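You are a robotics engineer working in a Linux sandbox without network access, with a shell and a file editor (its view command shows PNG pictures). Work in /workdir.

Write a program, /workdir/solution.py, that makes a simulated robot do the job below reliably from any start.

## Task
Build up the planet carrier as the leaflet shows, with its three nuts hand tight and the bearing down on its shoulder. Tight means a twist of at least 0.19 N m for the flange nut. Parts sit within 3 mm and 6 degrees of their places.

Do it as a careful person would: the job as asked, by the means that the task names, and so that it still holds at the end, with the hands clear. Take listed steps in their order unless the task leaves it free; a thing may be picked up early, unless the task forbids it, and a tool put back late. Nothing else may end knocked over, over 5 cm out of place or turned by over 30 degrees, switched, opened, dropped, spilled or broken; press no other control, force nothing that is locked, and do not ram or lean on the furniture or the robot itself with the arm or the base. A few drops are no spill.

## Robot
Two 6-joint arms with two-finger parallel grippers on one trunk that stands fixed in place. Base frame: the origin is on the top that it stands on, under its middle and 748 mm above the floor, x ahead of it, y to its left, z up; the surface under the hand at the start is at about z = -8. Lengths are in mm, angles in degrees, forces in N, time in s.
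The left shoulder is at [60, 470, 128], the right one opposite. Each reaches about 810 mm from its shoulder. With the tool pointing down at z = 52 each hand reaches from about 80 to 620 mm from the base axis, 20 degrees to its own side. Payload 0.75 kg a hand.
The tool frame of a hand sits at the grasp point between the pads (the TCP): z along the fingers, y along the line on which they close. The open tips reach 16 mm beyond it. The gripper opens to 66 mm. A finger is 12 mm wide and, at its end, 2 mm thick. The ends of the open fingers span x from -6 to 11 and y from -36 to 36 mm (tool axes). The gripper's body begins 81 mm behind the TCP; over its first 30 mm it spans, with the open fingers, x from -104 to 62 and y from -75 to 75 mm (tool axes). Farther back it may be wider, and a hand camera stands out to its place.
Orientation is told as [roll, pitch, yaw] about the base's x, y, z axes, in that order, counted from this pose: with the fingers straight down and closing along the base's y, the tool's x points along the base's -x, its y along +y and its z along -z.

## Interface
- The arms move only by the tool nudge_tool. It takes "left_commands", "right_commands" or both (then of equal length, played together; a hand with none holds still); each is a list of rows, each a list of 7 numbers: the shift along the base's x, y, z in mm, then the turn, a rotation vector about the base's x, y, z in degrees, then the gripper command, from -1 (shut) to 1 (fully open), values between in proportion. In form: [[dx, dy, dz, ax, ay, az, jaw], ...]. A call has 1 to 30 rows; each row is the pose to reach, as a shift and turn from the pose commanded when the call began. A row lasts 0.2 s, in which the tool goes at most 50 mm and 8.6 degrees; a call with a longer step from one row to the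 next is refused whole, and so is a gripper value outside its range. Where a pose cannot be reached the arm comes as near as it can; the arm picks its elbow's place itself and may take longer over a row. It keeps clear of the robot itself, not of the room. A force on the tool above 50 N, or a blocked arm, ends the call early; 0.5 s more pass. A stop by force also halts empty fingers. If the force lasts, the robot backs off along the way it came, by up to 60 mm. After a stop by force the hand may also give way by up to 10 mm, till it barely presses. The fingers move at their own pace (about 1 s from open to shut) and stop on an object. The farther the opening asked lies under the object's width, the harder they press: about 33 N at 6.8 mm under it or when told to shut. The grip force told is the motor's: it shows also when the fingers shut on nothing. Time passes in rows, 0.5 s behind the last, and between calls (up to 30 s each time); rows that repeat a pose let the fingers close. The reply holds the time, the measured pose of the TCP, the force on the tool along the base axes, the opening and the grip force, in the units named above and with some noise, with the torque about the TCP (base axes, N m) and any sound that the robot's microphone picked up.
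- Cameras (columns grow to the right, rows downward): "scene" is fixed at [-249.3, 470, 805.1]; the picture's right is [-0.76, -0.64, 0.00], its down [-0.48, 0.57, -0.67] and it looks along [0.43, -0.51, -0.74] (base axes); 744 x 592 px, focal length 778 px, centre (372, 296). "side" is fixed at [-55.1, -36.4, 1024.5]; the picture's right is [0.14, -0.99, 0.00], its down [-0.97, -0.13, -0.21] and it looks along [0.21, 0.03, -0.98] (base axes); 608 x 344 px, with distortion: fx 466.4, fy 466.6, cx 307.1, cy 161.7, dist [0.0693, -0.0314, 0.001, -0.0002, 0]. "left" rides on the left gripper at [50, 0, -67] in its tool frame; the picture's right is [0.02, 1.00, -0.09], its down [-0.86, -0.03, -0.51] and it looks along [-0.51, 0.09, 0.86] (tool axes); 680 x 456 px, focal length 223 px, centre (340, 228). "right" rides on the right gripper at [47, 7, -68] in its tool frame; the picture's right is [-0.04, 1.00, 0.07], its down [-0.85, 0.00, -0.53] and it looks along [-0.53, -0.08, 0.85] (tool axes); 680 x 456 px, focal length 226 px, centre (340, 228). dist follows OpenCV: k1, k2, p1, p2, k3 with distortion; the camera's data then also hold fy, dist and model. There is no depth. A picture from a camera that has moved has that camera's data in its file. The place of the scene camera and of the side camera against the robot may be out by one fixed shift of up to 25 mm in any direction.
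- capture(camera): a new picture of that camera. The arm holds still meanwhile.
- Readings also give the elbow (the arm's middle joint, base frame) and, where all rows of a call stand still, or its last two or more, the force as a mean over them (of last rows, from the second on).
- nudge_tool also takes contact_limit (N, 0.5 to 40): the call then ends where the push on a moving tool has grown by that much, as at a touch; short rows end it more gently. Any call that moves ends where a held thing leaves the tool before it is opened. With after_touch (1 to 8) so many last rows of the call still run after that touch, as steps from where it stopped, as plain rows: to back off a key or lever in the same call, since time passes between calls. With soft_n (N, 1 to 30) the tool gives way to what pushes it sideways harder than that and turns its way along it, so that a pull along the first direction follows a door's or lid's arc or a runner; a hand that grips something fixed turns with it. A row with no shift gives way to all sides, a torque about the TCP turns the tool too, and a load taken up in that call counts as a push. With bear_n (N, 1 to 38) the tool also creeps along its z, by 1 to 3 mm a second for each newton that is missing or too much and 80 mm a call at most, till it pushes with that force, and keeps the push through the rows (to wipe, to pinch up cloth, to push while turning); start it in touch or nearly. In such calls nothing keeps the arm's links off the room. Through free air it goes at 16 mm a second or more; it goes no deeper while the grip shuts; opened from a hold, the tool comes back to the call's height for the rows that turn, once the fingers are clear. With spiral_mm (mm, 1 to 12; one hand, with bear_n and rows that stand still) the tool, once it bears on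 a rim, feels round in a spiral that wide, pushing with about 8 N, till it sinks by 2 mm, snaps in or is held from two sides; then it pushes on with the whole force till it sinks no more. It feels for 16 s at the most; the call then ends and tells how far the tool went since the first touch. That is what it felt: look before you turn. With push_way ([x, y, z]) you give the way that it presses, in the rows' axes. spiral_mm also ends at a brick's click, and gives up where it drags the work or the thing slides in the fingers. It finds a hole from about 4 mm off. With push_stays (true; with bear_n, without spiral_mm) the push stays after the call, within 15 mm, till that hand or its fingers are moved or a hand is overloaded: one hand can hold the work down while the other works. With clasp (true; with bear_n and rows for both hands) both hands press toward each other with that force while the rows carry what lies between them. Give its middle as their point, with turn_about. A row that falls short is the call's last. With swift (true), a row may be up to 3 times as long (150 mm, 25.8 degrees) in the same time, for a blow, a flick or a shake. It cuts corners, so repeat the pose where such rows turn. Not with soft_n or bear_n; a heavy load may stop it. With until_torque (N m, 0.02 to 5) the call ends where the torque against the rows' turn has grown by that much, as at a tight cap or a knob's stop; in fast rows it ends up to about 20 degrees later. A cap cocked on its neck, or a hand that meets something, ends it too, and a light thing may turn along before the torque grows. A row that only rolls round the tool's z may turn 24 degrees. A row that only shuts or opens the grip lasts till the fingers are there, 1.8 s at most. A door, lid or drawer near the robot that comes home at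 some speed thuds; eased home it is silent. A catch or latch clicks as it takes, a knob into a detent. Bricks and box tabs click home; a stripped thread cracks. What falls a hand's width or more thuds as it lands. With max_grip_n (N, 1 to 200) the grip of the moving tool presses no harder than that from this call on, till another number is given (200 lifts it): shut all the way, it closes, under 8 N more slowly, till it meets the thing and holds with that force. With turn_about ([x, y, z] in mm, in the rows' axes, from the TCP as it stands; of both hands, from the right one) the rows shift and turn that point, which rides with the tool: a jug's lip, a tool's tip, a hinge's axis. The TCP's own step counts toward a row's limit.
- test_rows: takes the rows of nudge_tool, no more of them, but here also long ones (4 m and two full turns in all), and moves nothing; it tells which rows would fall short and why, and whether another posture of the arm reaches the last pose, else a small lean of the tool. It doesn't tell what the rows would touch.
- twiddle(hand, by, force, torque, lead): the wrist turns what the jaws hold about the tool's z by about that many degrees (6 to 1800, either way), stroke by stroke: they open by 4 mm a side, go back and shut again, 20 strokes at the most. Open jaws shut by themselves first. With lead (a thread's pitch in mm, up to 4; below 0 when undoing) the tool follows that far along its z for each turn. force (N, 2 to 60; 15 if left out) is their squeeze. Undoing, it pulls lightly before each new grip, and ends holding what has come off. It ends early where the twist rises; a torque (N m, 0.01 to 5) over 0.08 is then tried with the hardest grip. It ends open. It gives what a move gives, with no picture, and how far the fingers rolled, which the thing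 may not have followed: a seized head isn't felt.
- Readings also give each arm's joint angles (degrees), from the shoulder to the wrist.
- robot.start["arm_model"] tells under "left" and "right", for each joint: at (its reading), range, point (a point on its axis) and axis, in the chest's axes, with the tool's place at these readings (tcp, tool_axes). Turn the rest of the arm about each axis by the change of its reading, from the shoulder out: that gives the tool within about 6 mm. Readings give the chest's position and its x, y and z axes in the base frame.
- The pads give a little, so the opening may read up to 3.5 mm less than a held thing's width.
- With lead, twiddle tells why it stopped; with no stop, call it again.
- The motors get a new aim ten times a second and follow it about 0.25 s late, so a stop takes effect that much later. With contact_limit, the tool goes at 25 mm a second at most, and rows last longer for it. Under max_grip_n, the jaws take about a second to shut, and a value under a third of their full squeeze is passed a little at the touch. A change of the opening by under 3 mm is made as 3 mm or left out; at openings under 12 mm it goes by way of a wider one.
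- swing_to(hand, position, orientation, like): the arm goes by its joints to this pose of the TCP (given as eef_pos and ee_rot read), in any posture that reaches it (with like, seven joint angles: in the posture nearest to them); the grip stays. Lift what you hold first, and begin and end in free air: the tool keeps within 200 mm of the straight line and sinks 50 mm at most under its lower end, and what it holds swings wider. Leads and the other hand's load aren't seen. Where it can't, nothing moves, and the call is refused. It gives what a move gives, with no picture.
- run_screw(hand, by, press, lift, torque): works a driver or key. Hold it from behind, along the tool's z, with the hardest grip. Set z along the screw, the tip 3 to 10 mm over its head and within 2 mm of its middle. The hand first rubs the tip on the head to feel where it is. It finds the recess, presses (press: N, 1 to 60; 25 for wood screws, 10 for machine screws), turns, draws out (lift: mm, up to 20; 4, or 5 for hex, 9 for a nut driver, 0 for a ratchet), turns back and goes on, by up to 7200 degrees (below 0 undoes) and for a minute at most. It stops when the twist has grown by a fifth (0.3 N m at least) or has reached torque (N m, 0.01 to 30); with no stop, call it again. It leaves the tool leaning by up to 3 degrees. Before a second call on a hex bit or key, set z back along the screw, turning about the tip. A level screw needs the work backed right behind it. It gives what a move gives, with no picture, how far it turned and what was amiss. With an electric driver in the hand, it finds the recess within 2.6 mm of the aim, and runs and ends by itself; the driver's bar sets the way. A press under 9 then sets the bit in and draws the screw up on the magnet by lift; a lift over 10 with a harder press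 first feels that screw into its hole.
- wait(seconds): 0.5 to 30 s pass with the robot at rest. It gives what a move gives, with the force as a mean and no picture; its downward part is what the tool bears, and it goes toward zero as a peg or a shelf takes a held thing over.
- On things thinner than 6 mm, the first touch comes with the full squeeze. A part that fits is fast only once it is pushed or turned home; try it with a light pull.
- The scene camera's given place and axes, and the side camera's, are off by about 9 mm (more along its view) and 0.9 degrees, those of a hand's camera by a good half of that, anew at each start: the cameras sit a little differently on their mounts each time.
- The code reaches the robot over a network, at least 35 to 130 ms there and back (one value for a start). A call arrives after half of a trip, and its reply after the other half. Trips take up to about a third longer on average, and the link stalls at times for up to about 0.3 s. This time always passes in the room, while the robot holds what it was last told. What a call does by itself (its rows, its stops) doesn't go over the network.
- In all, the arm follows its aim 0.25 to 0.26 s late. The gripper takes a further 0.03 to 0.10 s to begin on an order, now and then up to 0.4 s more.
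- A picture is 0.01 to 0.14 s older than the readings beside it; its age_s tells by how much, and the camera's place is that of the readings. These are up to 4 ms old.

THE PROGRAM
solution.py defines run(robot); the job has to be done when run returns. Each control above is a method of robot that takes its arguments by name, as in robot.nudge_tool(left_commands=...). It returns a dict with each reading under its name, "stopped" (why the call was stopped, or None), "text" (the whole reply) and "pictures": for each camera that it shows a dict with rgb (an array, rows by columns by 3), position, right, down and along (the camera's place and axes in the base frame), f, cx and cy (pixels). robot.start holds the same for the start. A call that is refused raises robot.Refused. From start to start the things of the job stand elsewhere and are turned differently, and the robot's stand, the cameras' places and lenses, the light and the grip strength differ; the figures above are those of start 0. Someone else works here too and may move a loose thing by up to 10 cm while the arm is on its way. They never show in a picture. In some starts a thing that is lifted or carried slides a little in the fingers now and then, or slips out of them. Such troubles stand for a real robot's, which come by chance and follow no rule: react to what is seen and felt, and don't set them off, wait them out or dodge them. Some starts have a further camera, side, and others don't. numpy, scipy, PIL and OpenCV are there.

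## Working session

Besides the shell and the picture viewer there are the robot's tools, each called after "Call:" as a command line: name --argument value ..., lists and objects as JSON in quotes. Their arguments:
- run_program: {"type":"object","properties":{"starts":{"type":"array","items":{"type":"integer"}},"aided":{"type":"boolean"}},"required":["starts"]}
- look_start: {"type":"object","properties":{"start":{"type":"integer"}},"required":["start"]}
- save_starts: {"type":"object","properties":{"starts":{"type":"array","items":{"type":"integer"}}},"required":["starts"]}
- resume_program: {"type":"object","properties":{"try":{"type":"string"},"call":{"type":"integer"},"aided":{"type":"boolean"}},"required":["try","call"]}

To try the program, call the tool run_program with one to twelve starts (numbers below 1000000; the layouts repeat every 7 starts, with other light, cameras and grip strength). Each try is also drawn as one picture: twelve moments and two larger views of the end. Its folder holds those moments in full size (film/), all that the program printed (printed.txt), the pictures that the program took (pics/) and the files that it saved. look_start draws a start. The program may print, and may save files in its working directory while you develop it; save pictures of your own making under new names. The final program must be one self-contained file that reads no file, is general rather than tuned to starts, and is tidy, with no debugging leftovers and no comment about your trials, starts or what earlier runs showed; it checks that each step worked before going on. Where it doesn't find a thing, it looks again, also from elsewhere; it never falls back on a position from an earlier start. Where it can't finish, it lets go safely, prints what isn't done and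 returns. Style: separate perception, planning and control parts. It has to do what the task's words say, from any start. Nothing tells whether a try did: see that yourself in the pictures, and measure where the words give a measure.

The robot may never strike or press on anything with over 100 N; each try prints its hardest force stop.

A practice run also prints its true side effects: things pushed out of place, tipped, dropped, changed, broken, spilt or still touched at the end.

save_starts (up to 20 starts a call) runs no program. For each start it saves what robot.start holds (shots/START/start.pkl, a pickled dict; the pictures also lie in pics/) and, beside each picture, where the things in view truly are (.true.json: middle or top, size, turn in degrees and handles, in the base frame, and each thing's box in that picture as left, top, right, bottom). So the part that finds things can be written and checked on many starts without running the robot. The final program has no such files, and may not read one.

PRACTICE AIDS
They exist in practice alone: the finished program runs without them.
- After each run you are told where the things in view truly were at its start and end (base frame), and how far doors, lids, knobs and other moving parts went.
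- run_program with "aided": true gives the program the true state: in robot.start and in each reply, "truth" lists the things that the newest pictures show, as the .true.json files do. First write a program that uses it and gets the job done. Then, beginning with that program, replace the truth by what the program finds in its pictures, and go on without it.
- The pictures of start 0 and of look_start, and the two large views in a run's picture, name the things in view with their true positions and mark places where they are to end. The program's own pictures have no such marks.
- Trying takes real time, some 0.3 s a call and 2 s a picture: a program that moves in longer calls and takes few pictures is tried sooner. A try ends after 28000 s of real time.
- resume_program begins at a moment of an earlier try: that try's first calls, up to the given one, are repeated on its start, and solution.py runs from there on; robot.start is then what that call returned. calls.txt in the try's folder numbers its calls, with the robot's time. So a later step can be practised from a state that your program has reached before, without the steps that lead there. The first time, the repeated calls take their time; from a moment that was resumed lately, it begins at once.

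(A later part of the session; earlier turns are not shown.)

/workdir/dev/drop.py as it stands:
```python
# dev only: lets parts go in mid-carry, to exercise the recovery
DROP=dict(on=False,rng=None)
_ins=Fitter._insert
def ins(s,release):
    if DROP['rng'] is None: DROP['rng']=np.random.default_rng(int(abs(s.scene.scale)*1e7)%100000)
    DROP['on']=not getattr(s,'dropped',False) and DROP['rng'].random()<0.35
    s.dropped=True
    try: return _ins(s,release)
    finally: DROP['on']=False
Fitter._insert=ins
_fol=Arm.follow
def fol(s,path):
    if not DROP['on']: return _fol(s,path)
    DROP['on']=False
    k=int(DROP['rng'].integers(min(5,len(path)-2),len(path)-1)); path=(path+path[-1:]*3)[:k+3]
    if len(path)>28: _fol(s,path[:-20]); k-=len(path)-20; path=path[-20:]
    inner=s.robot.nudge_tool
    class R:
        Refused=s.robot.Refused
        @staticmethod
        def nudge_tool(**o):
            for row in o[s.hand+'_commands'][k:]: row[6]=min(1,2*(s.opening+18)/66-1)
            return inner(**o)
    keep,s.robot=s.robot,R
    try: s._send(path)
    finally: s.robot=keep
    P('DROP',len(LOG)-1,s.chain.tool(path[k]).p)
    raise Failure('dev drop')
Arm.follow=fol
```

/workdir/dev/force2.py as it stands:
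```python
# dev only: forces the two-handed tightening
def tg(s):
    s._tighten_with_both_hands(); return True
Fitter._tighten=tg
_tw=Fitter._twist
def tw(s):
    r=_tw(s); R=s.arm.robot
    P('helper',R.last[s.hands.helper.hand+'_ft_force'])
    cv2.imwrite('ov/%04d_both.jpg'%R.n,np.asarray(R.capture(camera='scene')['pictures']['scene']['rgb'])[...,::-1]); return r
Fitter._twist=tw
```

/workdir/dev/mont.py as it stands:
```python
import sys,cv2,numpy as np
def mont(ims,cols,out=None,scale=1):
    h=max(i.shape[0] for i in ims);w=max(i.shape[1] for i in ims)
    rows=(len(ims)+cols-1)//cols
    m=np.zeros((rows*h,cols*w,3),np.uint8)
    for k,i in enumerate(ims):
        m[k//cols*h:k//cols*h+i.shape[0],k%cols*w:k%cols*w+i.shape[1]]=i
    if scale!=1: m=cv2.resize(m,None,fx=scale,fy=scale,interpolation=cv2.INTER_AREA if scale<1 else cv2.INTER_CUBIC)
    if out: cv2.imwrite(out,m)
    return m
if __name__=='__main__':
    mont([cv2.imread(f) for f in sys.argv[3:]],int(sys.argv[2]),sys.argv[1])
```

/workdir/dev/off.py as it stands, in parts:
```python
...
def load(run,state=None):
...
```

```bash
cd /workdir && cat src/10_shapes.py && cat dev/job.py
```

```text
# ==================================================================================================
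# Shapes of the parts and of the gripper
# ==================================================================================================

PLATE_TOP = 13.1
POST_TOP = 38.6
STUD_TOP = 60.8
FLANGE_TOP = 2.5
COVER_TOP = 5.0
SHOULDER_TOP = 20.3
TEETH = 23


def ring(radius, z, count, centre=(0.0, 0.0)):
    """Points and tangents of a level circle."""
    angle = (np.arange(count) + 0.5) * 2 * np.pi / count
    outward = np.c_[np.cos(angle), np.sin(angle), np.zeros(count)]
    return np.r_[centre, z] + radius * outward, np.cross(UP, outward)


def polygon(radii, degrees, z, fractions):
    """Points and tangents of a level polygon whose corners are given in polar form."""
    corners = np.c_[radii * np.cos(degrees * DEG), radii * np.sin(degrees * DEG), z + 0 * degrees]
    sides = np.roll(corners, -1, axis=0) - corners
    return (np.vstack([corners + sides * f for f in fractions]),
            np.vstack([unit(sides)] * len(fractions)))


def teeth(z):
    degrees = np.add.outer(np.arange(TEETH) * 360 / TEETH, [-4.8, -3.9, -1.6, 1.6, 3.9, 4.8])
    return polygon(np.tile([20.6, 23.0, 25.0, 25.0, 23.0, 20.6], TEETH), degrees.ravel(), z, [0.5])


def ridges(radius, count, heights):
    """Points and tangents of upright edges that stand evenly around the axis."""
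    points = [radius * heading(2 * np.pi * i / count) + UP * z
              for i in range(count) for z in heights]
    return np.array(points), np.tile(UP, (len(points), 1))


def three(radius, degrees):
    return [radius * heading((degrees + 120 * i) * DEG)[:2] for i in range(3)]


PIN_PLACES = three(41.35, 0)
STUD_PLACES = three(52.37, 60)


class Shape:
    """A kind of part at nominal size, with its origin in the middle of its foot.

    rims:      its sharp edges, as points with tangents
    underside: further edges that show only from the side or from below
    solids:    upright cylinders (x, y, radius, bottom, top) that make up its body
    bore:      the radius of the hole along its axis
    marks:     rings (radius, height, weight) by which it is spotted; a negative weight means teeth
    pinches:   widths and heights at which the pads can take it; the first serves for mounting
    rests:     each tilt in degrees at which it can rest, and up to which tilt it falls into that
    period:    the turn after which it looks the same, None if it is round
    """

    def __init__(self, name, rims, solids, marks, pinches, rests, underside=(), bore=0.0,
                 period=None, smooth=True):
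        self.name, self.rims, self.underside, self.marks = name, rims, underside, marks
        self.pinches, self.rests, self.bore, self.period = pinches, rests, bore, period
        self.width, self.pinch = pinches[0][0], UP * pinches[0][1]
        self.solids = np.array(solids, float)
        self.walls = [s for s in self.solids if smooth and s[4] - s[3] > 14]
        self.radius = self.solids[:, 2].max()
        self.height = self.solids[:, 4].max()
        self.skin = np.vstack([
            ring(r, z, 2 + int(r * 1.2), (x, y))[0] for x, y, radius, bottom, top in self.solids
            for r in np.linspace(bore, radius, 2 + int((radius - bore) / 6))
            for z in np.linspace(bottom, top, 2 + int((top - bottom) / 5) * (r == radius))])

    def settling(self, tilt):
        """The tilt at which the part comes to rest if let go at this one, and how far it falls."""
        if max(self.rests.values()) == 90:
            tilt = min(tilt, 180 - tilt)
        rest = next((rest for rest, limit in self.rests.items() if tilt <= limit), 180)
        return rest, abs(tilt - rest)

    def spun(self):
        """This shape with its edges strewn around the axis, so that its turn doesn't matter."""
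        def strewn(curve):
            turns = np.array([rotation(UP * 2.4 * i) for i in range(len(curve[0]))])
            return tuple(np.einsum("ijk,ik->ij", turns, vectors) for vectors in curve)

        spun = copy.copy(self)
        spun.rims, spun.underside = list(map(strewn, self.rims)), list(map(strewn, self.underside))
        return spun

    def joined(self, other, place):
        """This shape with another one mounted on it; edges that turn with that one are left out."""
        whole = copy.copy(self)
        if other.period in (None, self.period):
            whole.rims = self.rims + [(points + place, tangents) for points, tangents in other.rims]
        whole.solids = np.vstack([self.solids, other.solids + np.r_[place[:2], 0, [place[2]] * 2]])
        whole.height = whole.solids[:, 4].max()
        whole.bore = self.bore if np.any(place[:2]) else 0.0
        return whole

    def outline(self, eye):
        """Points and tangents of the rims and of the walls' silhouettes as seen from `eye`."""
        sideways = unit(eye)[2] < 0.55
        curves, count = (self.rims + list(self.underside), 16) if sideways else (list(self.rims), 8)
        for x, y, radius, bottom, top in self.walls:
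            toward = eye[:2] - (x, y)
            if np.hypot(*toward) < 1.5 * radius:
                continue
            levels = np.outer(bottom + (top - bottom) * np.linspace(0.1, 0.9, count), UP)
            for side in (1, -1):
                angle = azimuth(toward) + side * np.arccos(radius / np.hypot(*toward))
                foot = (x, y, 0) + radius * heading(angle)
                curves.append((foot + levels, np.tile(UP, (count, 1))))
        return np.vstack([c[0] for c in curves]), np.vstack([c[1] for c in curves])

    def hides(self, points, eye, margin):
        """Which points lie behind or inside the body, grown by `margin`, as seen from `eye`."""
        x, y, radius, bottom, top = self.solids.T
        ray = eye - points
        rise = np.where(np.abs(ray[:, 2:]) < 1e-6, 1e-6, ray[:, 2:])
        low = np.clip((bottom - margin - points[:, 2:]) / rise, 0, 1)
        high = np.clip((top + margin - points[:, 2:]) / rise, 0, 1)
        first, last = np.minimum(low, high), np.maximum(low, high)
        dx, dy = x - points[:, :1], y - points[:, 1:2]
        run = ray[:, :1] ** 2 + ray[:, 1:2] ** 2 + 1e-9
        nearest = np.clip((dx * ray[:, :1] + dy * ray[:, 1:2]) / run, first, last)
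        miss = np.hypot(dx - nearest * ray[:, :1], dy - nearest * ray[:, 1:2])
        return ((last > first) & (miss < radius + margin)).any(axis=1)


CARRIER = Shape(
    "carrier",
    rims=[ring(66, PLATE_TOP, 120), ring(66, 0, 120), ring(12.45, PLATE_TOP, 32)]
    + [ring(8.62, PLATE_TOP, 24, c) for c in PIN_PLACES]
    + [ring(r, z, n, c) for c in STUD_PLACES
       for r, z, n in ((9.96, PLATE_TOP, 24), (9.96, POST_TOP, 24), (4.22, STUD_TOP, 16))],
    solids=[(0, 0, 66, 0, PLATE_TOP)]
    + [(*c, 9.96, PLATE_TOP, POST_TOP) for c in STUD_PLACES]
    + [(*c, 5.15, POST_TOP, STUD_TOP) for c in STUD_PLACES],
    marks=[(66, PLATE_TOP, 2), (12.45, PLATE_TOP, 1)],
    pinches=[(132, 7)], rests={0: 0}, bore=12.45, period=120 * DEG)
COVER = Shape(
    "cover",
    rims=[ring(65.18, COVER_TOP, 120), ring(65.18, 0, 120), ring(15.85, COVER_TOP, 36),
          ring(15.85, SHOULDER_TOP, 36), ring(12.6, 37.3, 36)]
    + [ring(8.39, COVER_TOP, 24, c) for c in PIN_PLACES]
    + [ring(5.39, COVER_TOP, 20, c) for c in STUD_PLACES],
    solids=[(0, 0, 65.18, 0, COVER_TOP), (0, 0, 15.85, COVER_TOP, SHOULDER_TOP),
            (0, 0, 12.4, SHOULDER_TOP, 37.3)],
    marks=[(65.18, COVER_TOP, 2), (12.4, 37.3, 1)],
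    pinches=[(25, 30)], rests={0: 50}, period=120 * DEG)
PIN = Shape(
    "pin",
    rims=[ring(7.95, 41.6, 24), ring(6.85, 43, 24), ring(7.95, 1.2, 24)],
    underside=[ring(6.85, 0, 24)],
    solids=[(0, 0, 7.95, 0, 41.6), (0, 0, 6.85, 41.6, 43)],
    marks=[(7.5, 42.2, 1)],
    pinches=[(16, 28), (16, 35), (16, 15), (16, 8)], rests={0: 10, 90: 90})
BUSH = Shape(
    "bush",
    rims=[ring(10.9, 24, 32), ring(8.1, 24, 24), ring(16, FLANGE_TOP, 40)],
    underside=[ring(16, 0, 40), ring(8.6, 0, 24)],
    solids=[(0, 0, 16, 0, FLANGE_TOP), (0, 0, 10.9, FLANGE_TOP, 24)],
    marks=[(10.6, 24, 1), (7.8, 24, 1), (16.1, FLANGE_TOP, 1)],
    pinches=[(21.5, 12), (21.5, 18), (32, 5)], rests={0: 42, 104: 128, 180: 180}, bore=8.1)
GEAR = Shape(
    "gear",
    rims=[ring(11.7, 22.3, 48), teeth(22.3)],
    underside=[ring(11.7, 0, 48), teeth(0), ridges(25, TEETH, (3, 7, 11, 15, 19))],
    solids=[(0, 0, 25, 0, 22.3)],
    marks=[(11.3, 22, 1), (22.6, 22, -1)],
    pinches=[(50, 11), (50, 18)], rests={0: 50, 90: 90}, bore=11.2, period=2 * np.pi / TEETH,
    smooth=False)
BEARING = Shape(
    "bearing",
    rims=[ring(r, 11.75, 40) for r in (23.37, 19.98, 16.09, 12.46)] + [ring(23.37, 0, 40)],
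    underside=[ring(r, 0, 40) for r in (19.98, 16.09, 12.46)],
    solids=[(0, 0, 23.37, 0, 11.75)],
    marks=[(r, 11.75, 1) for r in (23.37, 19.98, 16.09, 12.46)],
    pinches=[(47, 8)], rests={0: 55, 90: 90}, bore=12.46)
NUT = Shape(
    "nut",
    rims=[ring(5, 13, 20), ring(11, 1.5, 32),
          polygon(10.1, np.arange(6) * 60, 13, [0.2, 0.4, 0.6, 0.8])],
    underside=[ring(11, 0, 32), ring(5.3, 0, 20), ridges(10.1, 6, (3, 5, 7, 9, 11))],
    solids=[(0, 0, 11, 0, 1.5), (0, 0, 10.1, 1.5, 13)],
    marks=[(4.9, 13, 1), (9.3, 13, 1), (11, 1.5, 0.5)],
    pinches=[(17, 9), (21.5, 8)], rests={0: 45, 101: 116, 180: 180}, bore=4.9, period=60 * DEG)

KIT = {COVER: 1, BEARING: 1, GEAR: 3, BUSH: 3, NUT: 3, PIN: 3}


class Fitting(NamedTuple):
    """One step of the leaflet, at nominal size."""
    shape: Shape
    places: list  # where on the carrier these parts go
    entry: float  # height of the part's foot when it meets its counterpart
    seat: float  # height of its foot when it is home
    face: tuple  # the opening and the height at which fingertips can press it home


LEAFLET = [Fitting(PIN, PIN_PLACES, 14, 2, (0, 43)),
           Fitting(BUSH, PIN_PLACES, 45, 14, (26, 3)),
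           Fitting(GEAR, PIN_PLACES, 39, 17, (32, 22)),
           Fitting(COVER, [(0, 0)], 61, 40, (28, 22)),
           Fitting(NUT, STUD_PLACES, 61, 46.3, (19, 1.5)),
           Fitting(BEARING, [(0, 0)], 79, 62, (30, 12))]

# Columns (x, y, radius, top) around the mast between the arms, and around an arm's shoulder.
MAST = np.array([(0, 0, 56, 62), (0, 0, 52, 86), (0, 0, 40, 135), (-15, 0, 34, 175),
                 (-34, 0, 34, 220), (-58, 0, 36, 275), (-85, 0, 38, 340)], float)
SHOULDER = np.array([(0, 0, 110, 25), (0, 0, 65, 150), (0, 0, 58, 260)], float)

# One finger's silhouette in the hand's own camera, in tool axes, y counted from its pad.
FINGER = np.array([(22, 70, -52), (18, 50, -30), (14, 27, -21), (13.9, 11.59, -10),
                   (8.89, 0.37, 15.1), (8.89, 0, 15.1), (-1.26, 0, 15.1), (-21.35, 5.62, -40),
                   (-43.3, 11.75, -100), (-43.3, 150, -100), (22, 150, -52)], float)
FINGER_EDGES = ((3, 4, 14), (5, 6, 5), (6, 7, 20))


def fingers(opening):
    return [(FINGER + (0, opening / 2, 0)) * (1, side, 1) for side in (1, -1)]


class Part:
    """One part: its shape, its pose and the kit's size against the nominal one."""

    def __init__(self, shape, pose, scale):
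        self.shape, self.pose, self.scale = shape, pose, scale

    def at(self, pose):
        return Part(self.shape, pose, self.scale)

    def local(self, points):
        return self.pose.inverse().apply(points) / self.scale

    def point(self, local):
        return self.pose.apply(np.multiply(local, self.scale))

    def hides(self, points, eye, margin):
        return self.shape.hides(self.local(points), self.local(eye), margin)

    def columns(self):
        """Upright columns (x, y, radius, top) that hold its solids."""
        x, y, radius, bottom, top = self.shape.solids.T
        columns = np.vstack([np.insert(self.point(np.c_[x, y, z]), 2, radius * self.scale, axis=1)
                             for z in np.linspace(top, bottom, 1 if self.is_upright else 4)])
        columns[:, 3] += columns[:, 2] * np.sin(self.pose.tilt)
        return columns

    @property
    def skin(self):
        return self.point(self.shape.skin)

    @property
    def middle(self):
        return self.point(UP * self.shape.height / 2)

    @property
    def is_upright(self):
        return self.pose.tilt < 3 * DEG

    @property
    def radius(self):
        return self.shape.radius * self.scale

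    @property
    def height(self):
        return self.shape.height * self.scale

    @property
    def width(self):
        return self.shape.width * self.scale


def dev_bearings(J,W,V):
    S=J.scene; savestate(J.hands)
    for p in S.parts: P('found',p.shape.name,p.pose.p,round(agreement(p,[v for v in V+W if v.faces(p)],S.parts),2))
    P('scale',S.scale,'table',S.table,'n',len(W),len(V),'call',len(LOG)-1)
    for a in J.hands.arms: P('errs',errs(a.chain))
    P('misfit',np.array([S.misfit(w) for w in W]))
    if len(S.parts)<15: print('only',len(S.parts))
SCANS=[];MOUNTED=[]
def dev_found(J,part,views):
    for v in views[:1]: draw(v,[part]+J.scene.parts,'found')
    T=[e for e in (J.hands.arm.robot.truth or []) if e['name'].split()[-1]==part.shape.name]
    if T:
        e=min(T,key=lambda e:np.linalg.norm(np.subtract(e['centre'],part.middle)))
        P('  truth',np.subtract(e['centre'],part.middle).round(1),e.get('tilt'))
_scan=Scene.scan
def scan(s,shape,views,tiles,least):
    t=time.process_time(); r=_scan(s,shape,views,tiles,least)
    SCANS.append((shape.name,[v.n for v in views],tiles,least,[(p.shape.name,p.pose.R,p.pose.p) for p in s.parts],list(MOUNTED),[(p.pose.R,p.pose.p) for p in r]))
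    pickle.dump(SCANS,open('scans.pkl','wb')); P('  scan',len(SCANS)-1,'took',round(time.process_time()-t),len(tiles),len(views)); return r
Scene.scan=scan
_nm=Scene.note_mounted
def nm(s,f,place): _nm(s,f,place); MOUNTED.append((LEAFLET.index(f),place)); P('MOUNTED',f.shape.name,len(LOG)-1)
Scene.note_mounted=nm
def main(robot):
    job_run(robot); P('DONE',time.process_time())
```

```bash
cd /workdir && cat dev/off.py && cat tmp/t52.py && ls runs | tail -15
```

```text
"""offline helpers: load(run) -> L, chains, scene, mk(i) view of call i"""
import sys,pickle,time; sys.path.insert(0,'/workdir/dev')
from lib import *
from mont import mont
np.set_printoptions(precision=2,suppress=True,linewidth=220)
SH={s.name:s for s in list(KIT)+[CARRIER]}
import glob,json
def load(run,state=None):
    L=pickle.load(open(f'/workdir/runs/{run}/log.pkl','rb')); st=L[0][2]
    A,table,scale,parts,model=pickle.load(open(f'/workdir/runs/{state or run}/state.pkl','rb'))[:5]
    ch={h:Chain(model[h],st['chest position']) for h in HANDS}; S=Scene(ch.values())
    for h,a in zip(HANDS,A): ch[h].errors=a[0]; ch[h].told_mount=Pose(a[1],a[2])
    S.table,S.scale=table,scale; S.parts=[Part(SH[n],Pose(R,p),scale) for n,R,p in parts]
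    files=sorted((f for f in glob.glob(f'/workdir/runs/{run}/pics/*.png') if not f.split('/')[-1].startswith('000_')),key=lambda f:int(f.split('/')[-1].split('_')[0]))
    def qof(i,h):
        rd=next(d for _,_,d in L[i::-1] if 'left_eef_pos' in d)
        return ch[h].joints_of(read_tool(rd,h),np.radians(rd[h+'_joint angles'])[MOVING_JOINTS]),rd
    def mk(i):
        h=L[i][1]['camera']; q,rd=qof(i,h)
        pic=dict(L[i][2]['pictures'][h])
        if 'rgb' not in pic: pic['rgb']=cv2.imread(files[mk.all.index(i)])[...,::-1]
        v=View(pic,ch[h],q,rd[h+'_opening']); v.rgb=np.asarray(pic['rgb']); v.n=i; v.hand=h
        return v
    mk.q=qof; mk.all=[i for i,l in enumerate(L) if l[0]=='capture' and l[1]['camera'] in HANDS]
    return L,ch,S,mk
def draw(view,parts,k=2,others=None,crop=None):
    im=cv2.resize(np.ascontiguousarray(view.rgb[...,::-1]),None,fx=k,fy=k,interpolation=cv2.INTER_CUBIC)
    for p in parts:
        pts,_=view.edges_of(p,parts if others is None else others)
        if len(pts):
            for u in (view.project(pts)+.5)*k-.5: cv2.circle(im,tuple(int(v) for v in np.round(u*8)),8,(0,255,0),-1,cv2.LINE_AA,3)
    if crop is not None:
        c,w=crop; u=(view.project(np.array(c))+.5)*k
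        im=cv2.getRectSubPix(im,(w,w),(float(int(u[0]))+.5,float(int(u[1]))+.5))
    return im
def moves(L,ch,h,aim,qof):
    """per nudge of hand h: i, aim, q, tau (Nm)"""
    c=ch[h]; T=c.told_tool(aim); out=[]; e=c.errors
    for i,(n,k,d) in enumerate(L):
        if n=='nudge_tool' and h+'_commands' in k:
            r=np.array(k[h+'_commands'][-1]); T=T.stepped(np.r_[r[:3],r[3:6]*DEG]); q=qof(i,h)[0]
            c.errors=e*0; a=c.solve(T,q); J=c.jacobian(q,c.tool(q).p); c.errors=e
            tau=-J.T@np.r_[np.array(d[h+'_ft_force'])/1000,d[h+'_torque']]
            out.append((i,a,q,tau,J))
    return out

NAMES={'planet carrier':CARRIER,'carrier cover':COVER,'blue-sealed bearing':BEARING,'planet gear':GEAR,'flanged bush':BUSH,'flange nut':NUT,'planet pin':PIN}
def shot(k):
    st=pickle.load(open(f'/workdir/shots/{k}/start.pkl','rb')); T={}
    for f in glob.glob(f'/workdir/shots/{k}/pics/*.true.json'):
        d=json.load(open(f))
        for e in d.get('things',d): T[tuple(e['centre'])]=e
    ch={h:Chain(st['arm_model'][h],st['chest position']) for h in HANDS}
    for h in HANDS: ch[h].told_mount=read_tool(st,h).inverse()@read_camera(st['pictures'][h])
    S=Scene(ch.values()); c=[e for e in T.values() if e['name']=='planet carrier'][0]
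    S.scale=c['size'][0]/132.7; S.table=c['foot_top_z'][0]
    for n,sh in NAMES.items():
        S.parts+=[Part(sh,Pose.upright((*e['centre'][:2],S.table),(e['yaw']+90)*DEG),S.scale) for e in T.values() if e['name'].split()[-1]==n.split()[-1]]
    return st,ch,S,T

def scans(run):
    L,ch,S,mk=load(run); SC=pickle.load(open(f'/workdir/runs/{run}/scans.pkl','rb'))
    def setup(j):
        name,ids,tiles,least,parts,mounted,res=SC[j]
        S.parts=[Part(SH[n],Pose(R,p),S.scale) for n,R,p in parts]
        for fi,pl in mounted: S.note_mounted(LEAFLET[fi],pl)
        T={}
        for i in ids:
            for e in L[i][2].get('truth') or []:
                if e['name'].split()[-1]==name: T[tuple(e['centre'])]=e
        return SH[name],[mk(i) for i in ids],np.array(tiles),least,list(T.values()),[Part(SH[name],Pose(*r),S.scale) for r in res]
    return L,ch,S,mk,SC,setup
# per insertion: true lateral offset, height over entry, force for calls after 'above'
import glob,re,pickle,sys,numpy as np
sys.path.insert(0,'dev')
from off import *
OUT=[]
for f in sorted(glob.glob('runs/02[5-9]*/dbg.txt')):
    run=f.split('/')[1]; L,ch,S,mk=load(run); lines=open(f).read().split('\n'); name=None
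    for j,l in enumerate(lines):
        if l.startswith('hold '): name=l.split()[1]
        if l.startswith('above'):
            n=int(l.split()[1]); m0=np.array(re.search(r'\[(.*?)\]',l).group(1).split(),float)
            nxt=next(x for x in lines[j+1:] if x.startswith(('RETRY','MOUNTED','FAILURE','TAMP','range')))
            h='left' if 'left_commands' in L[n][1] else 'right'; rows=[]
            p0=ch[h].tool(mk.q(n,h)[0]).apply(PAD+(0,0,10)); f0=L[n][2][h+'_ft_force'][2]
            for i in range(n,n+14):
                if L[i][0]!='nudge_tool': break
                p=ch[h].tool(mk.q(i,h)[0]).apply(PAD+(0,0,10)); T=[e for e in L[i][2].get('truth') or [] if e['name'].split()[-1]==name]
                e=min(T,key=lambda e:np.linalg.norm(e['centre']-p)) if T else {}
                rows.append((*(p-p0+m0),L[i][2][h+'_ft_force'][2]-f0,e.get('tilt',-1)))
            OUT.append((run,n,name,nxt.split()[0],np.array(rows)))
pickle.dump(OUT,open('tmp/ins.pkl','wb'))
025_start48
025_start51
026_start36
026_start37
026_start41
027_start52
027_start53
027_start54
027_start55
027_start56
027_start57
027_start58
027_start59
027_start60
027_start61
```

```bash
cd /workdir && cat > tmp/t53.py <<'E'
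import pickle,numpy as np
np.set_printoptions(precision=1,suppress=True,linewidth=200)
O=pickle.load(open('tmp/ins.pkl','rb'))
print(len(O))
# first contact (force>3.5) height & lateral by kind and outcome
from collections import defaultdict
D=defaultdict(list)
for run,n,name,out,r in O:
    k=np.where(r[:,3]>3.5)[0]
    if len(k): D[name,out].append((r[k[0],2],np.hypot(*r[k[0],:2]),r[k[0],3]))
    else: D[name,out].append((np.nan,)*3)
for k,v in sorted(D.items()):
    v=np.array(v); c=v[~np.isnan(v[:,0])]; c=c[c[:,0]>-5]
    print(k,len(v),len(c)); 
    if len(c): print('   h',np.sort(c[:,0])[::-1][:25]); 
for run,n,name,out,r in O:
    if out=='RETRY' or (r[:,4].max()>5):
        print(run,n,name,out); print(r[:12].T)
E
python3 tmp/t53.py
```

```text
293
('bearing', 'TAMP') 20 14
   h [-0.9 -1.6 -2.2 -2.3 -2.4 -2.6 -2.6 -2.6 -2.7 -2.8 -3.4 -3.6 -4.5 -4.5]
('bush', 'FAILURE') 1 0
('bush', 'MOUNTED') 61 2
   h [-1.9 -2.1]
('bush', 'RETRY') 1 1
   h [0.9]
('cover', 'MOUNTED') 20 3
   h [-0.3 -0.5 -1.4]
('gear', 'FAILURE') 1 1
   h [-2.2]
('gear', 'MOUNTED') 22 15
   h [-0.6 -1.7 -2.  -2.2 -2.2 -2.2 -2.3 -2.8 -4.3 -4.3 -4.3 -4.4 -4.4 -4.5 -4.5]
('gear', 'RETRY') 4 4
   h [-0.4 -1.1 -1.6 -2.1]
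('gear', 'TAMP') 37 36
   h [-1.2 -1.3 -1.4 -1.4 -1.5 -1.6 -1.7 -1.7 -1.7 -1.7 -1.7 -1.8 -1.8 -1.8 -1.9 -1.9 -1.9 -2.  -2.  -2.  -2.  -2.1 -2.1 -2.1 -2.2]
('nut', 'RETRY') 3 3
   h [-0.8 -0.9 -1.2]
('nut', 'range') 60 48
   h [ 0.7  0.3 -0.  -0.  -0.4 -0.4 -0.5 -0.5 -0.5 -0.6 -0.7 -0.8 -0.9 -0.9 -0.9 -0.9 -1.  -1.4 -1.5 -2.5 -3.  -3.1 -3.2 -3.4 -3.4]
('pin', 'MOUNTED') 63 13
   h [ 0.5 -1.3 -1.5 -1.6 -1.8 -1.9 -2.  -2.  -2.  -2.2 -2.3 -2.9 -3.4]
025_start43 1003 nut RETRY
[[ 0.7 -0.5 -0.1  0.7 -0.2 -0.   0.1  0.3  0.1  0.1  0.1]
 [-0.2  1.3  2.2  2.6  0.7  0.1  0.2  0.   0.2  0.2  1.4]
 [ 1.5  2.3  2.5  1.9  0.7 -0.2 -0.6 -0.9 -2.1 -2.2 -0. ]
 [ 0.   0.8  1.7  2.8  2.5  1.9  1.7  7.6  4.4  7.1  4.2]
 [ 0.   0.   0.   1.   0.   0.   0.   0.   0.   0.   0. ]]
025_start47 585 gear RETRY
[[-0.6 -0.4  0.   0.4  0.   0.1  0.3  0.3  0.3  0.2]
 [ 0.7  0.2 -0.6 -1.9 -0.8 -1.  -1.2 -1.2 -1.2 -1. ]
 [ 0.8  0.8 -0.3 -0.3 -2.  -2.1 -2.1 -1.9 -1.9 -2. ]
 [ 0.  -0.1  0.3  1.5  3.4  4.6  6.1  8.8 13.5  3.1]
 [ 1.   0.   0.   1.   0.   0.   0.   1.   1.   0. ]]
025_start48 496 gear RETRY
[[-0.2 -0.2  0.3  0.6  0.5  0.   0.1  0.1  0.1  0.2  0.2  0.2]
 [ 0.9  0.7 -1.  -1.7 -1.5 -1.2 -0.2 -0.2 -0.3 -0.4 -0.7 -0.7]
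 [ 1.2  1.2 -0.7 -0.9 -1.1 -1.4 -1.9 -1.9 -1.9 -1.9 -1.9 -2. ]
 [ 0.   0.1  0.6  2.7  3.8  2.   2.6  7.3  7.7  8.5 11.1 14.9]
 [ 0.   0.   0.   1.   1.   0.   0.   0.   0.   0.   0.   0. ]]
025_start51 467 gear RETRY
[[-0.1 -0.3 -0.2  0.  -0.1 -0.3 -0.3 -0.4 -0.2 -0.2 -0.3 -0.3]
 [ 0.7  1.1  0.8 -0.4 -1.  -1.5 -1.4 -1.5 -1.  -1.1 -0.9 -1. ]
 [ 0.7 -0.7 -0.7 -1.6 -1.8 -2.2 -2.2 -2.4 -6.6 -9.1 -9.9 -9.9]
 [ 0.  -2.1 -0.1  6.   7.8  5.1  5.   7.6  8.6 13.3 17.3 12.6]
 [ 0.   0.   0.   0.   1.   3.   3.   4.   6.   6.   6.   6. ]]
026_start36 436 pin MOUNTED
[[ -0.4  -0.3   0.2   1.4   1.6   0.6   0.8  -0.2  -0.2  -0.   -0.    0.4]
 [ -0.    0.2   1.2   1.1   1.3   0.2   0.1   0.1   0.1   0.2   0.5   1.3]
 [  0.1   0.1  -0.1  -0.   -0.   -0.4  -1.3  -1.8  -1.8  -3.6  -3.7  -4.2]
 [  0.   -0.3   0.2   0.7   0.1  -0.1   2.7   2.    1.8   2.5  -0.4   0.7]
 [180.  180.  180.  180.  180.  180.  180.  180.  180.  180.  180.  179. ]]
027_start52 445 bush RETRY
[[-0.1  0.8  0.8  0.7  0.7  0.5 -0.1 -0.1 -0.1 -0.2  0.   0.2]
 [-0.5 -1.7 -1.6 -0.4 -0.7 -0.2 -1.8 -0.4 -0.4 -0.5 -1.2 -2. ]
 [ 2.7  2.2  0.9  0.8  0.8  0.8 -0.5 -0.5 -0.5 -0.9 -5.2 -5.8]
 [ 0.  -0.6  6.5  6.1  5.1  6.   8.8  7.5  7.9  9.1  9.7 15.3]
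 [ 0.   0.   0.   0.   0.   0.   6.   6.   6.   8.  11.  12. ]]
027_start52 473 bush FAILURE
[[  0.1  -0.9  -0.9  -0.   -0.1   0.6   0.6  -0.   -0.1  -0.4  -0.1  -0.1]
 [ -0.4  -0.4  -0.2  -0.   -0.1  -0.5  -0.4  -1.1   0.    0.1  -0.7  -0.2]
 [  2.5   1.2   1.1   1.   -0.7  -1.4  -2.7  -3.6  -6.5 -10.6 -10.7 -12.8]
 [  0.    0.9   1.    1.    0.5   1.6   1.5   0.7   0.9   0.7   4.1   7.4]
 [ 12.   12.   12.   12.   12.   11.   11.   11.   11.   11.   11.    5. ]]
027_start57 1087 nut RETRY
[[-0.   0.1  0.2  0.5  0.6  0.7  0.3  0.4 -0.1  0.4  0.4  0.4]
 [-0.5 -0.3  0.2  1.5  1.8  0.8  0.3  0.1 -0.6  0.2  0.1  0.1]
 [ 0.2  0.4  0.3  0.4  0.1  0.1 -1.1 -1.1 -1.2 -1.2 -1.2 -1.2]
 [ 0.  -0.1  0.4  1.5  1.9  1.2  0.5  1.2  1.8  7.8  6.4  5.8]
 [ 0.   0.   0.   0.   1.   0.   0.   0.   0.   0.   0.   0. ]]
027_start58 296 pin MOUNTED
[[ -0.6  -0.5  -0.3   0.5   0.3   0.3   0.3   0.3   0.4   0.4   0.3]
 [  0.1   0.6   0.2   0.    0.4   0.4   0.5   0.3   0.2   0.3   0.2]
 [  1.3  -0.1  -1.7  -4.3  -6.8  -8.9 -11.9 -11.8 -11.8 -11.8 -11.8]
 [  0.   -0.3  -0.3  -0.4  -0.3   0.6   3.1   5.7  10.5  13.5   6.1]
 [180.  180.  180.  180.  180.  180.  180.  180.  179.  180.  180. ]]
027_start59 1008 nut RETRY
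[[-0.5 -0.2  0.2  0.2  0.2  0.3  0.4  0.4  0.4  0.4]
 [-0.8  0.4  1.   1.2  1.2  0.6  0.4  0.4  0.3 -0. ]
 [ 0.3  0.4  0.3  0.3  0.3 -0.2 -0.8 -0.9 -0.9 -0.8]
 [ 0.   1.8  1.3  2.5  3.2  3.3  6.7 11.2  7.   0.2]
 [ 0.   0.   1.   1.   1.   0.   0.   0.   0.   0. ]]
027_start60 712 gear RETRY
[[-0.3  0.3  0.4  0.7  0.5 -1.   0.1  0.1  0.1  0.2  0.2  0.1]
 [ 1.2  0.1 -0.4 -2.2 -2.8 -0.9  0.3  0.1  0.1 -0.6 -0.9 -0.7]
 [ 0.8  1.7  1.7  1.5  1.1 -0.4 -0.7 -1.1 -2.1 -2.2 -2.1 -2.3]
 [ 0.   1.2  2.1  2.4  3.   3.6  3.5  3.   3.5  3.4  4.3  6.7]
 [ 1.   0.   0.   0.   1.   0.   0.   0.   0.   0.   0.   0. ]]
```

```bash
cd /workdir && cp -r src tmp/src_ctx9 && cat src/00_head.py | head -60; grep -n "three(\|_PLACES\|LEAFLET\|KIT\|to_mount\|note_mounted" src/*.py dev/dev.py dev/drop.py dev/force2.py tmp/feas.py tmp/t51.py | grep -v "^src/10" ; for r in 027_start54 027_start58; do python3 tmp/t28.py $r carrier 2 | head -12; done
```

```text
"""Builds up the planet carrier: pins, bushes, gears, cover, bearing and nuts.

The file has these parts: geometry, the parts' shapes, kinematics, perception, planning, control
and the job itself.  Lengths are in mm and angles in radians unless a name says otherwise.
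"""
import contextlib
import copy
import functools
import itertools
from typing import NamedTuple

import cv2
import numpy as np

DEG = np.pi / 180
HANDS = ("left", "right")
UP = np.array([0.0, 0.0, 1.0])


class Failure(Exception):
    """A step did not work, but may if it is tried again."""


class NoWay(Failure):
    """An arm can't get to a pose."""


class Stuck(Exception):
    """The job can't be finished."""


# ==================================================================================================
# Geometry
# ==================================================================================================

def rotation(vector):
    return cv2.Rodrigues(np.asarray(vector, float))[0]


def rotation_vector(matrix):
    return cv2.Rodrigues(np.asarray(matrix, float))[0].ravel()


def unit(vector):
    return vector / np.linalg.norm(vector, axis=-1, keepdims=True)


def heading(angle):
    return np.array([np.cos(angle), np.sin(angle), 0.0])


def azimuth(vector):
    return np.arctan2(vector[1], vector[0])


def wrap(angle, period=2 * np.pi):
    return (angle + period / 2) % period - period / 2


def apart(a, b):
src/40_scene.py:117:        self.to_mount = dict(KIT)
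src/40_scene.py:140:        return [shape for shape, count in self.to_mount.items()
src/40_scene.py:143:    def note_mounted(self, fitting, place):
src/40_scene.py:145:        self.to_mount[fitting.shape] -= 1
src/70_job.py:20:        for shape, count in KIT.items():
src/70_job.py:65:        around = place[:2] + three(62.0, azimuth(place - chain.shoulder) / DEG + 60)
src/70_job.py:146:        self.scene.note_mounted(self.fitting, self.place)
src/70_job.py:226:        for aside in [(0, 0), (0, 0)] + three(1.3, 0):
src/70_job.py:412:        for fitting in LEAFLET:
src/70_job.py:417:        left = ", ".join("%d x %s" % (n, shape.name) for shape, n in scene.to_mount.items() if n)
tmp/feas.py:31:    for f in LEAFLET:
tmp/feas.py:45:            S.note_mounted(f,pl)
tmp/t51.py:7:    for f in LEAFLET[:4]:
tmp/t51.py:10:            S.note_mounted(f,pl)
tmp/t51.py:11:    f=LEAFLET[4]
tmp/t51.py:16:        except Failure as e: print(k,nut.pose.p[:2].round(),'none'); S.note_mounted(f,pl); continue
tmp/t51.py:27:        S.note_mounted(f,pl)
0 start [213, 14, 25, -95] 0.0 L [345, 235, 207, 0, 0, 0] R [347, -47, 204, -1, 0, 0]
193 nudge [215, 11, 25, -95] 252.8 L [193, 46, 44, 0, 0, -125] R [188, -291, 202, -1, 0, 56]
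313 nudge [215, 8, 25, -95] 373.6 L [256, 0, 29, 0, 0, -75] R [188, -291, 202, -1, 0, 56]
507 nudge [216, 5, 25, -95] 570.0 L [257, -1, 46, 0, 0, -74] R [188, -291, 202, -1, 0, 56]
806 nudge [215, 0, 25, -95] 921.4 L [185, 290, 200, 0, 0, -54] R [245, 47, 72, 1, 0, -91]
896 nudge [217, 3, 25, -95] 1065.2 L [185, 291, 200, 0, 1, -54] R [247, 48, 59, 0, 0, 157]
909 nudge [216, 0, 25, -95] 1083.9 L [185, 291, 200, 0, 1, -54] R [248, 44, 59, 0, -1, -40]
1034 nudge [215, -3, 25, -95] 1262.0 L [185, 290, 200, 0, 1, -54] R [160, 2, 58, 0, -1, -82]
1203 nudge [216, 0, 25, -95] 1467.6 L [185, 290, 200, 0, 1, -54] R [238, -48, 67, 0, 1, -154]
0 start [218, -6, 24, -99] 0.0 L [280, 216, 306, 0, 0, 0] R [344, -64, 204, -1, 0, 0]
159 nudge [219, -9, 24, -100] 219.4 L [263, -13, 33, -1, 0, -80] R [184, -293, 200, 0, 1, 53]
372 nudge [220, -12, 24, -99] 477.7 L [199, -42, 31, -1, 0, -61] R [183, -293, 200, 0, 1, 53]
501 nudge [221, -15, 24, -99] 607.5 L [212, 27, 30, 0, 1, -10] R [183, -293, 200, 0, 1, 53]
757 nudge [222, -18, 24, -98] 870.6 L [201, -47, 50, 0, 1, -40] R [183, -293, 200, 0, 1, 53]
1067 nudge [220, -15, 24, -100] 1263.2 L [181, 295, 200, -1, 2, -56] R [169, -8, 67, 0, 0, 61]
1084 nudge [220, -18, 24, -98] 1293.0 L [181, 295, 200, -1, 2, -56] R [169, -10, 65, 0, 0, -88]
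1169 nudge [219, -19, 24, -102] 1421.9 L [181, 295, 200, -1, 2, -56] R [167, -8, 58, 0, 0, 136]
```

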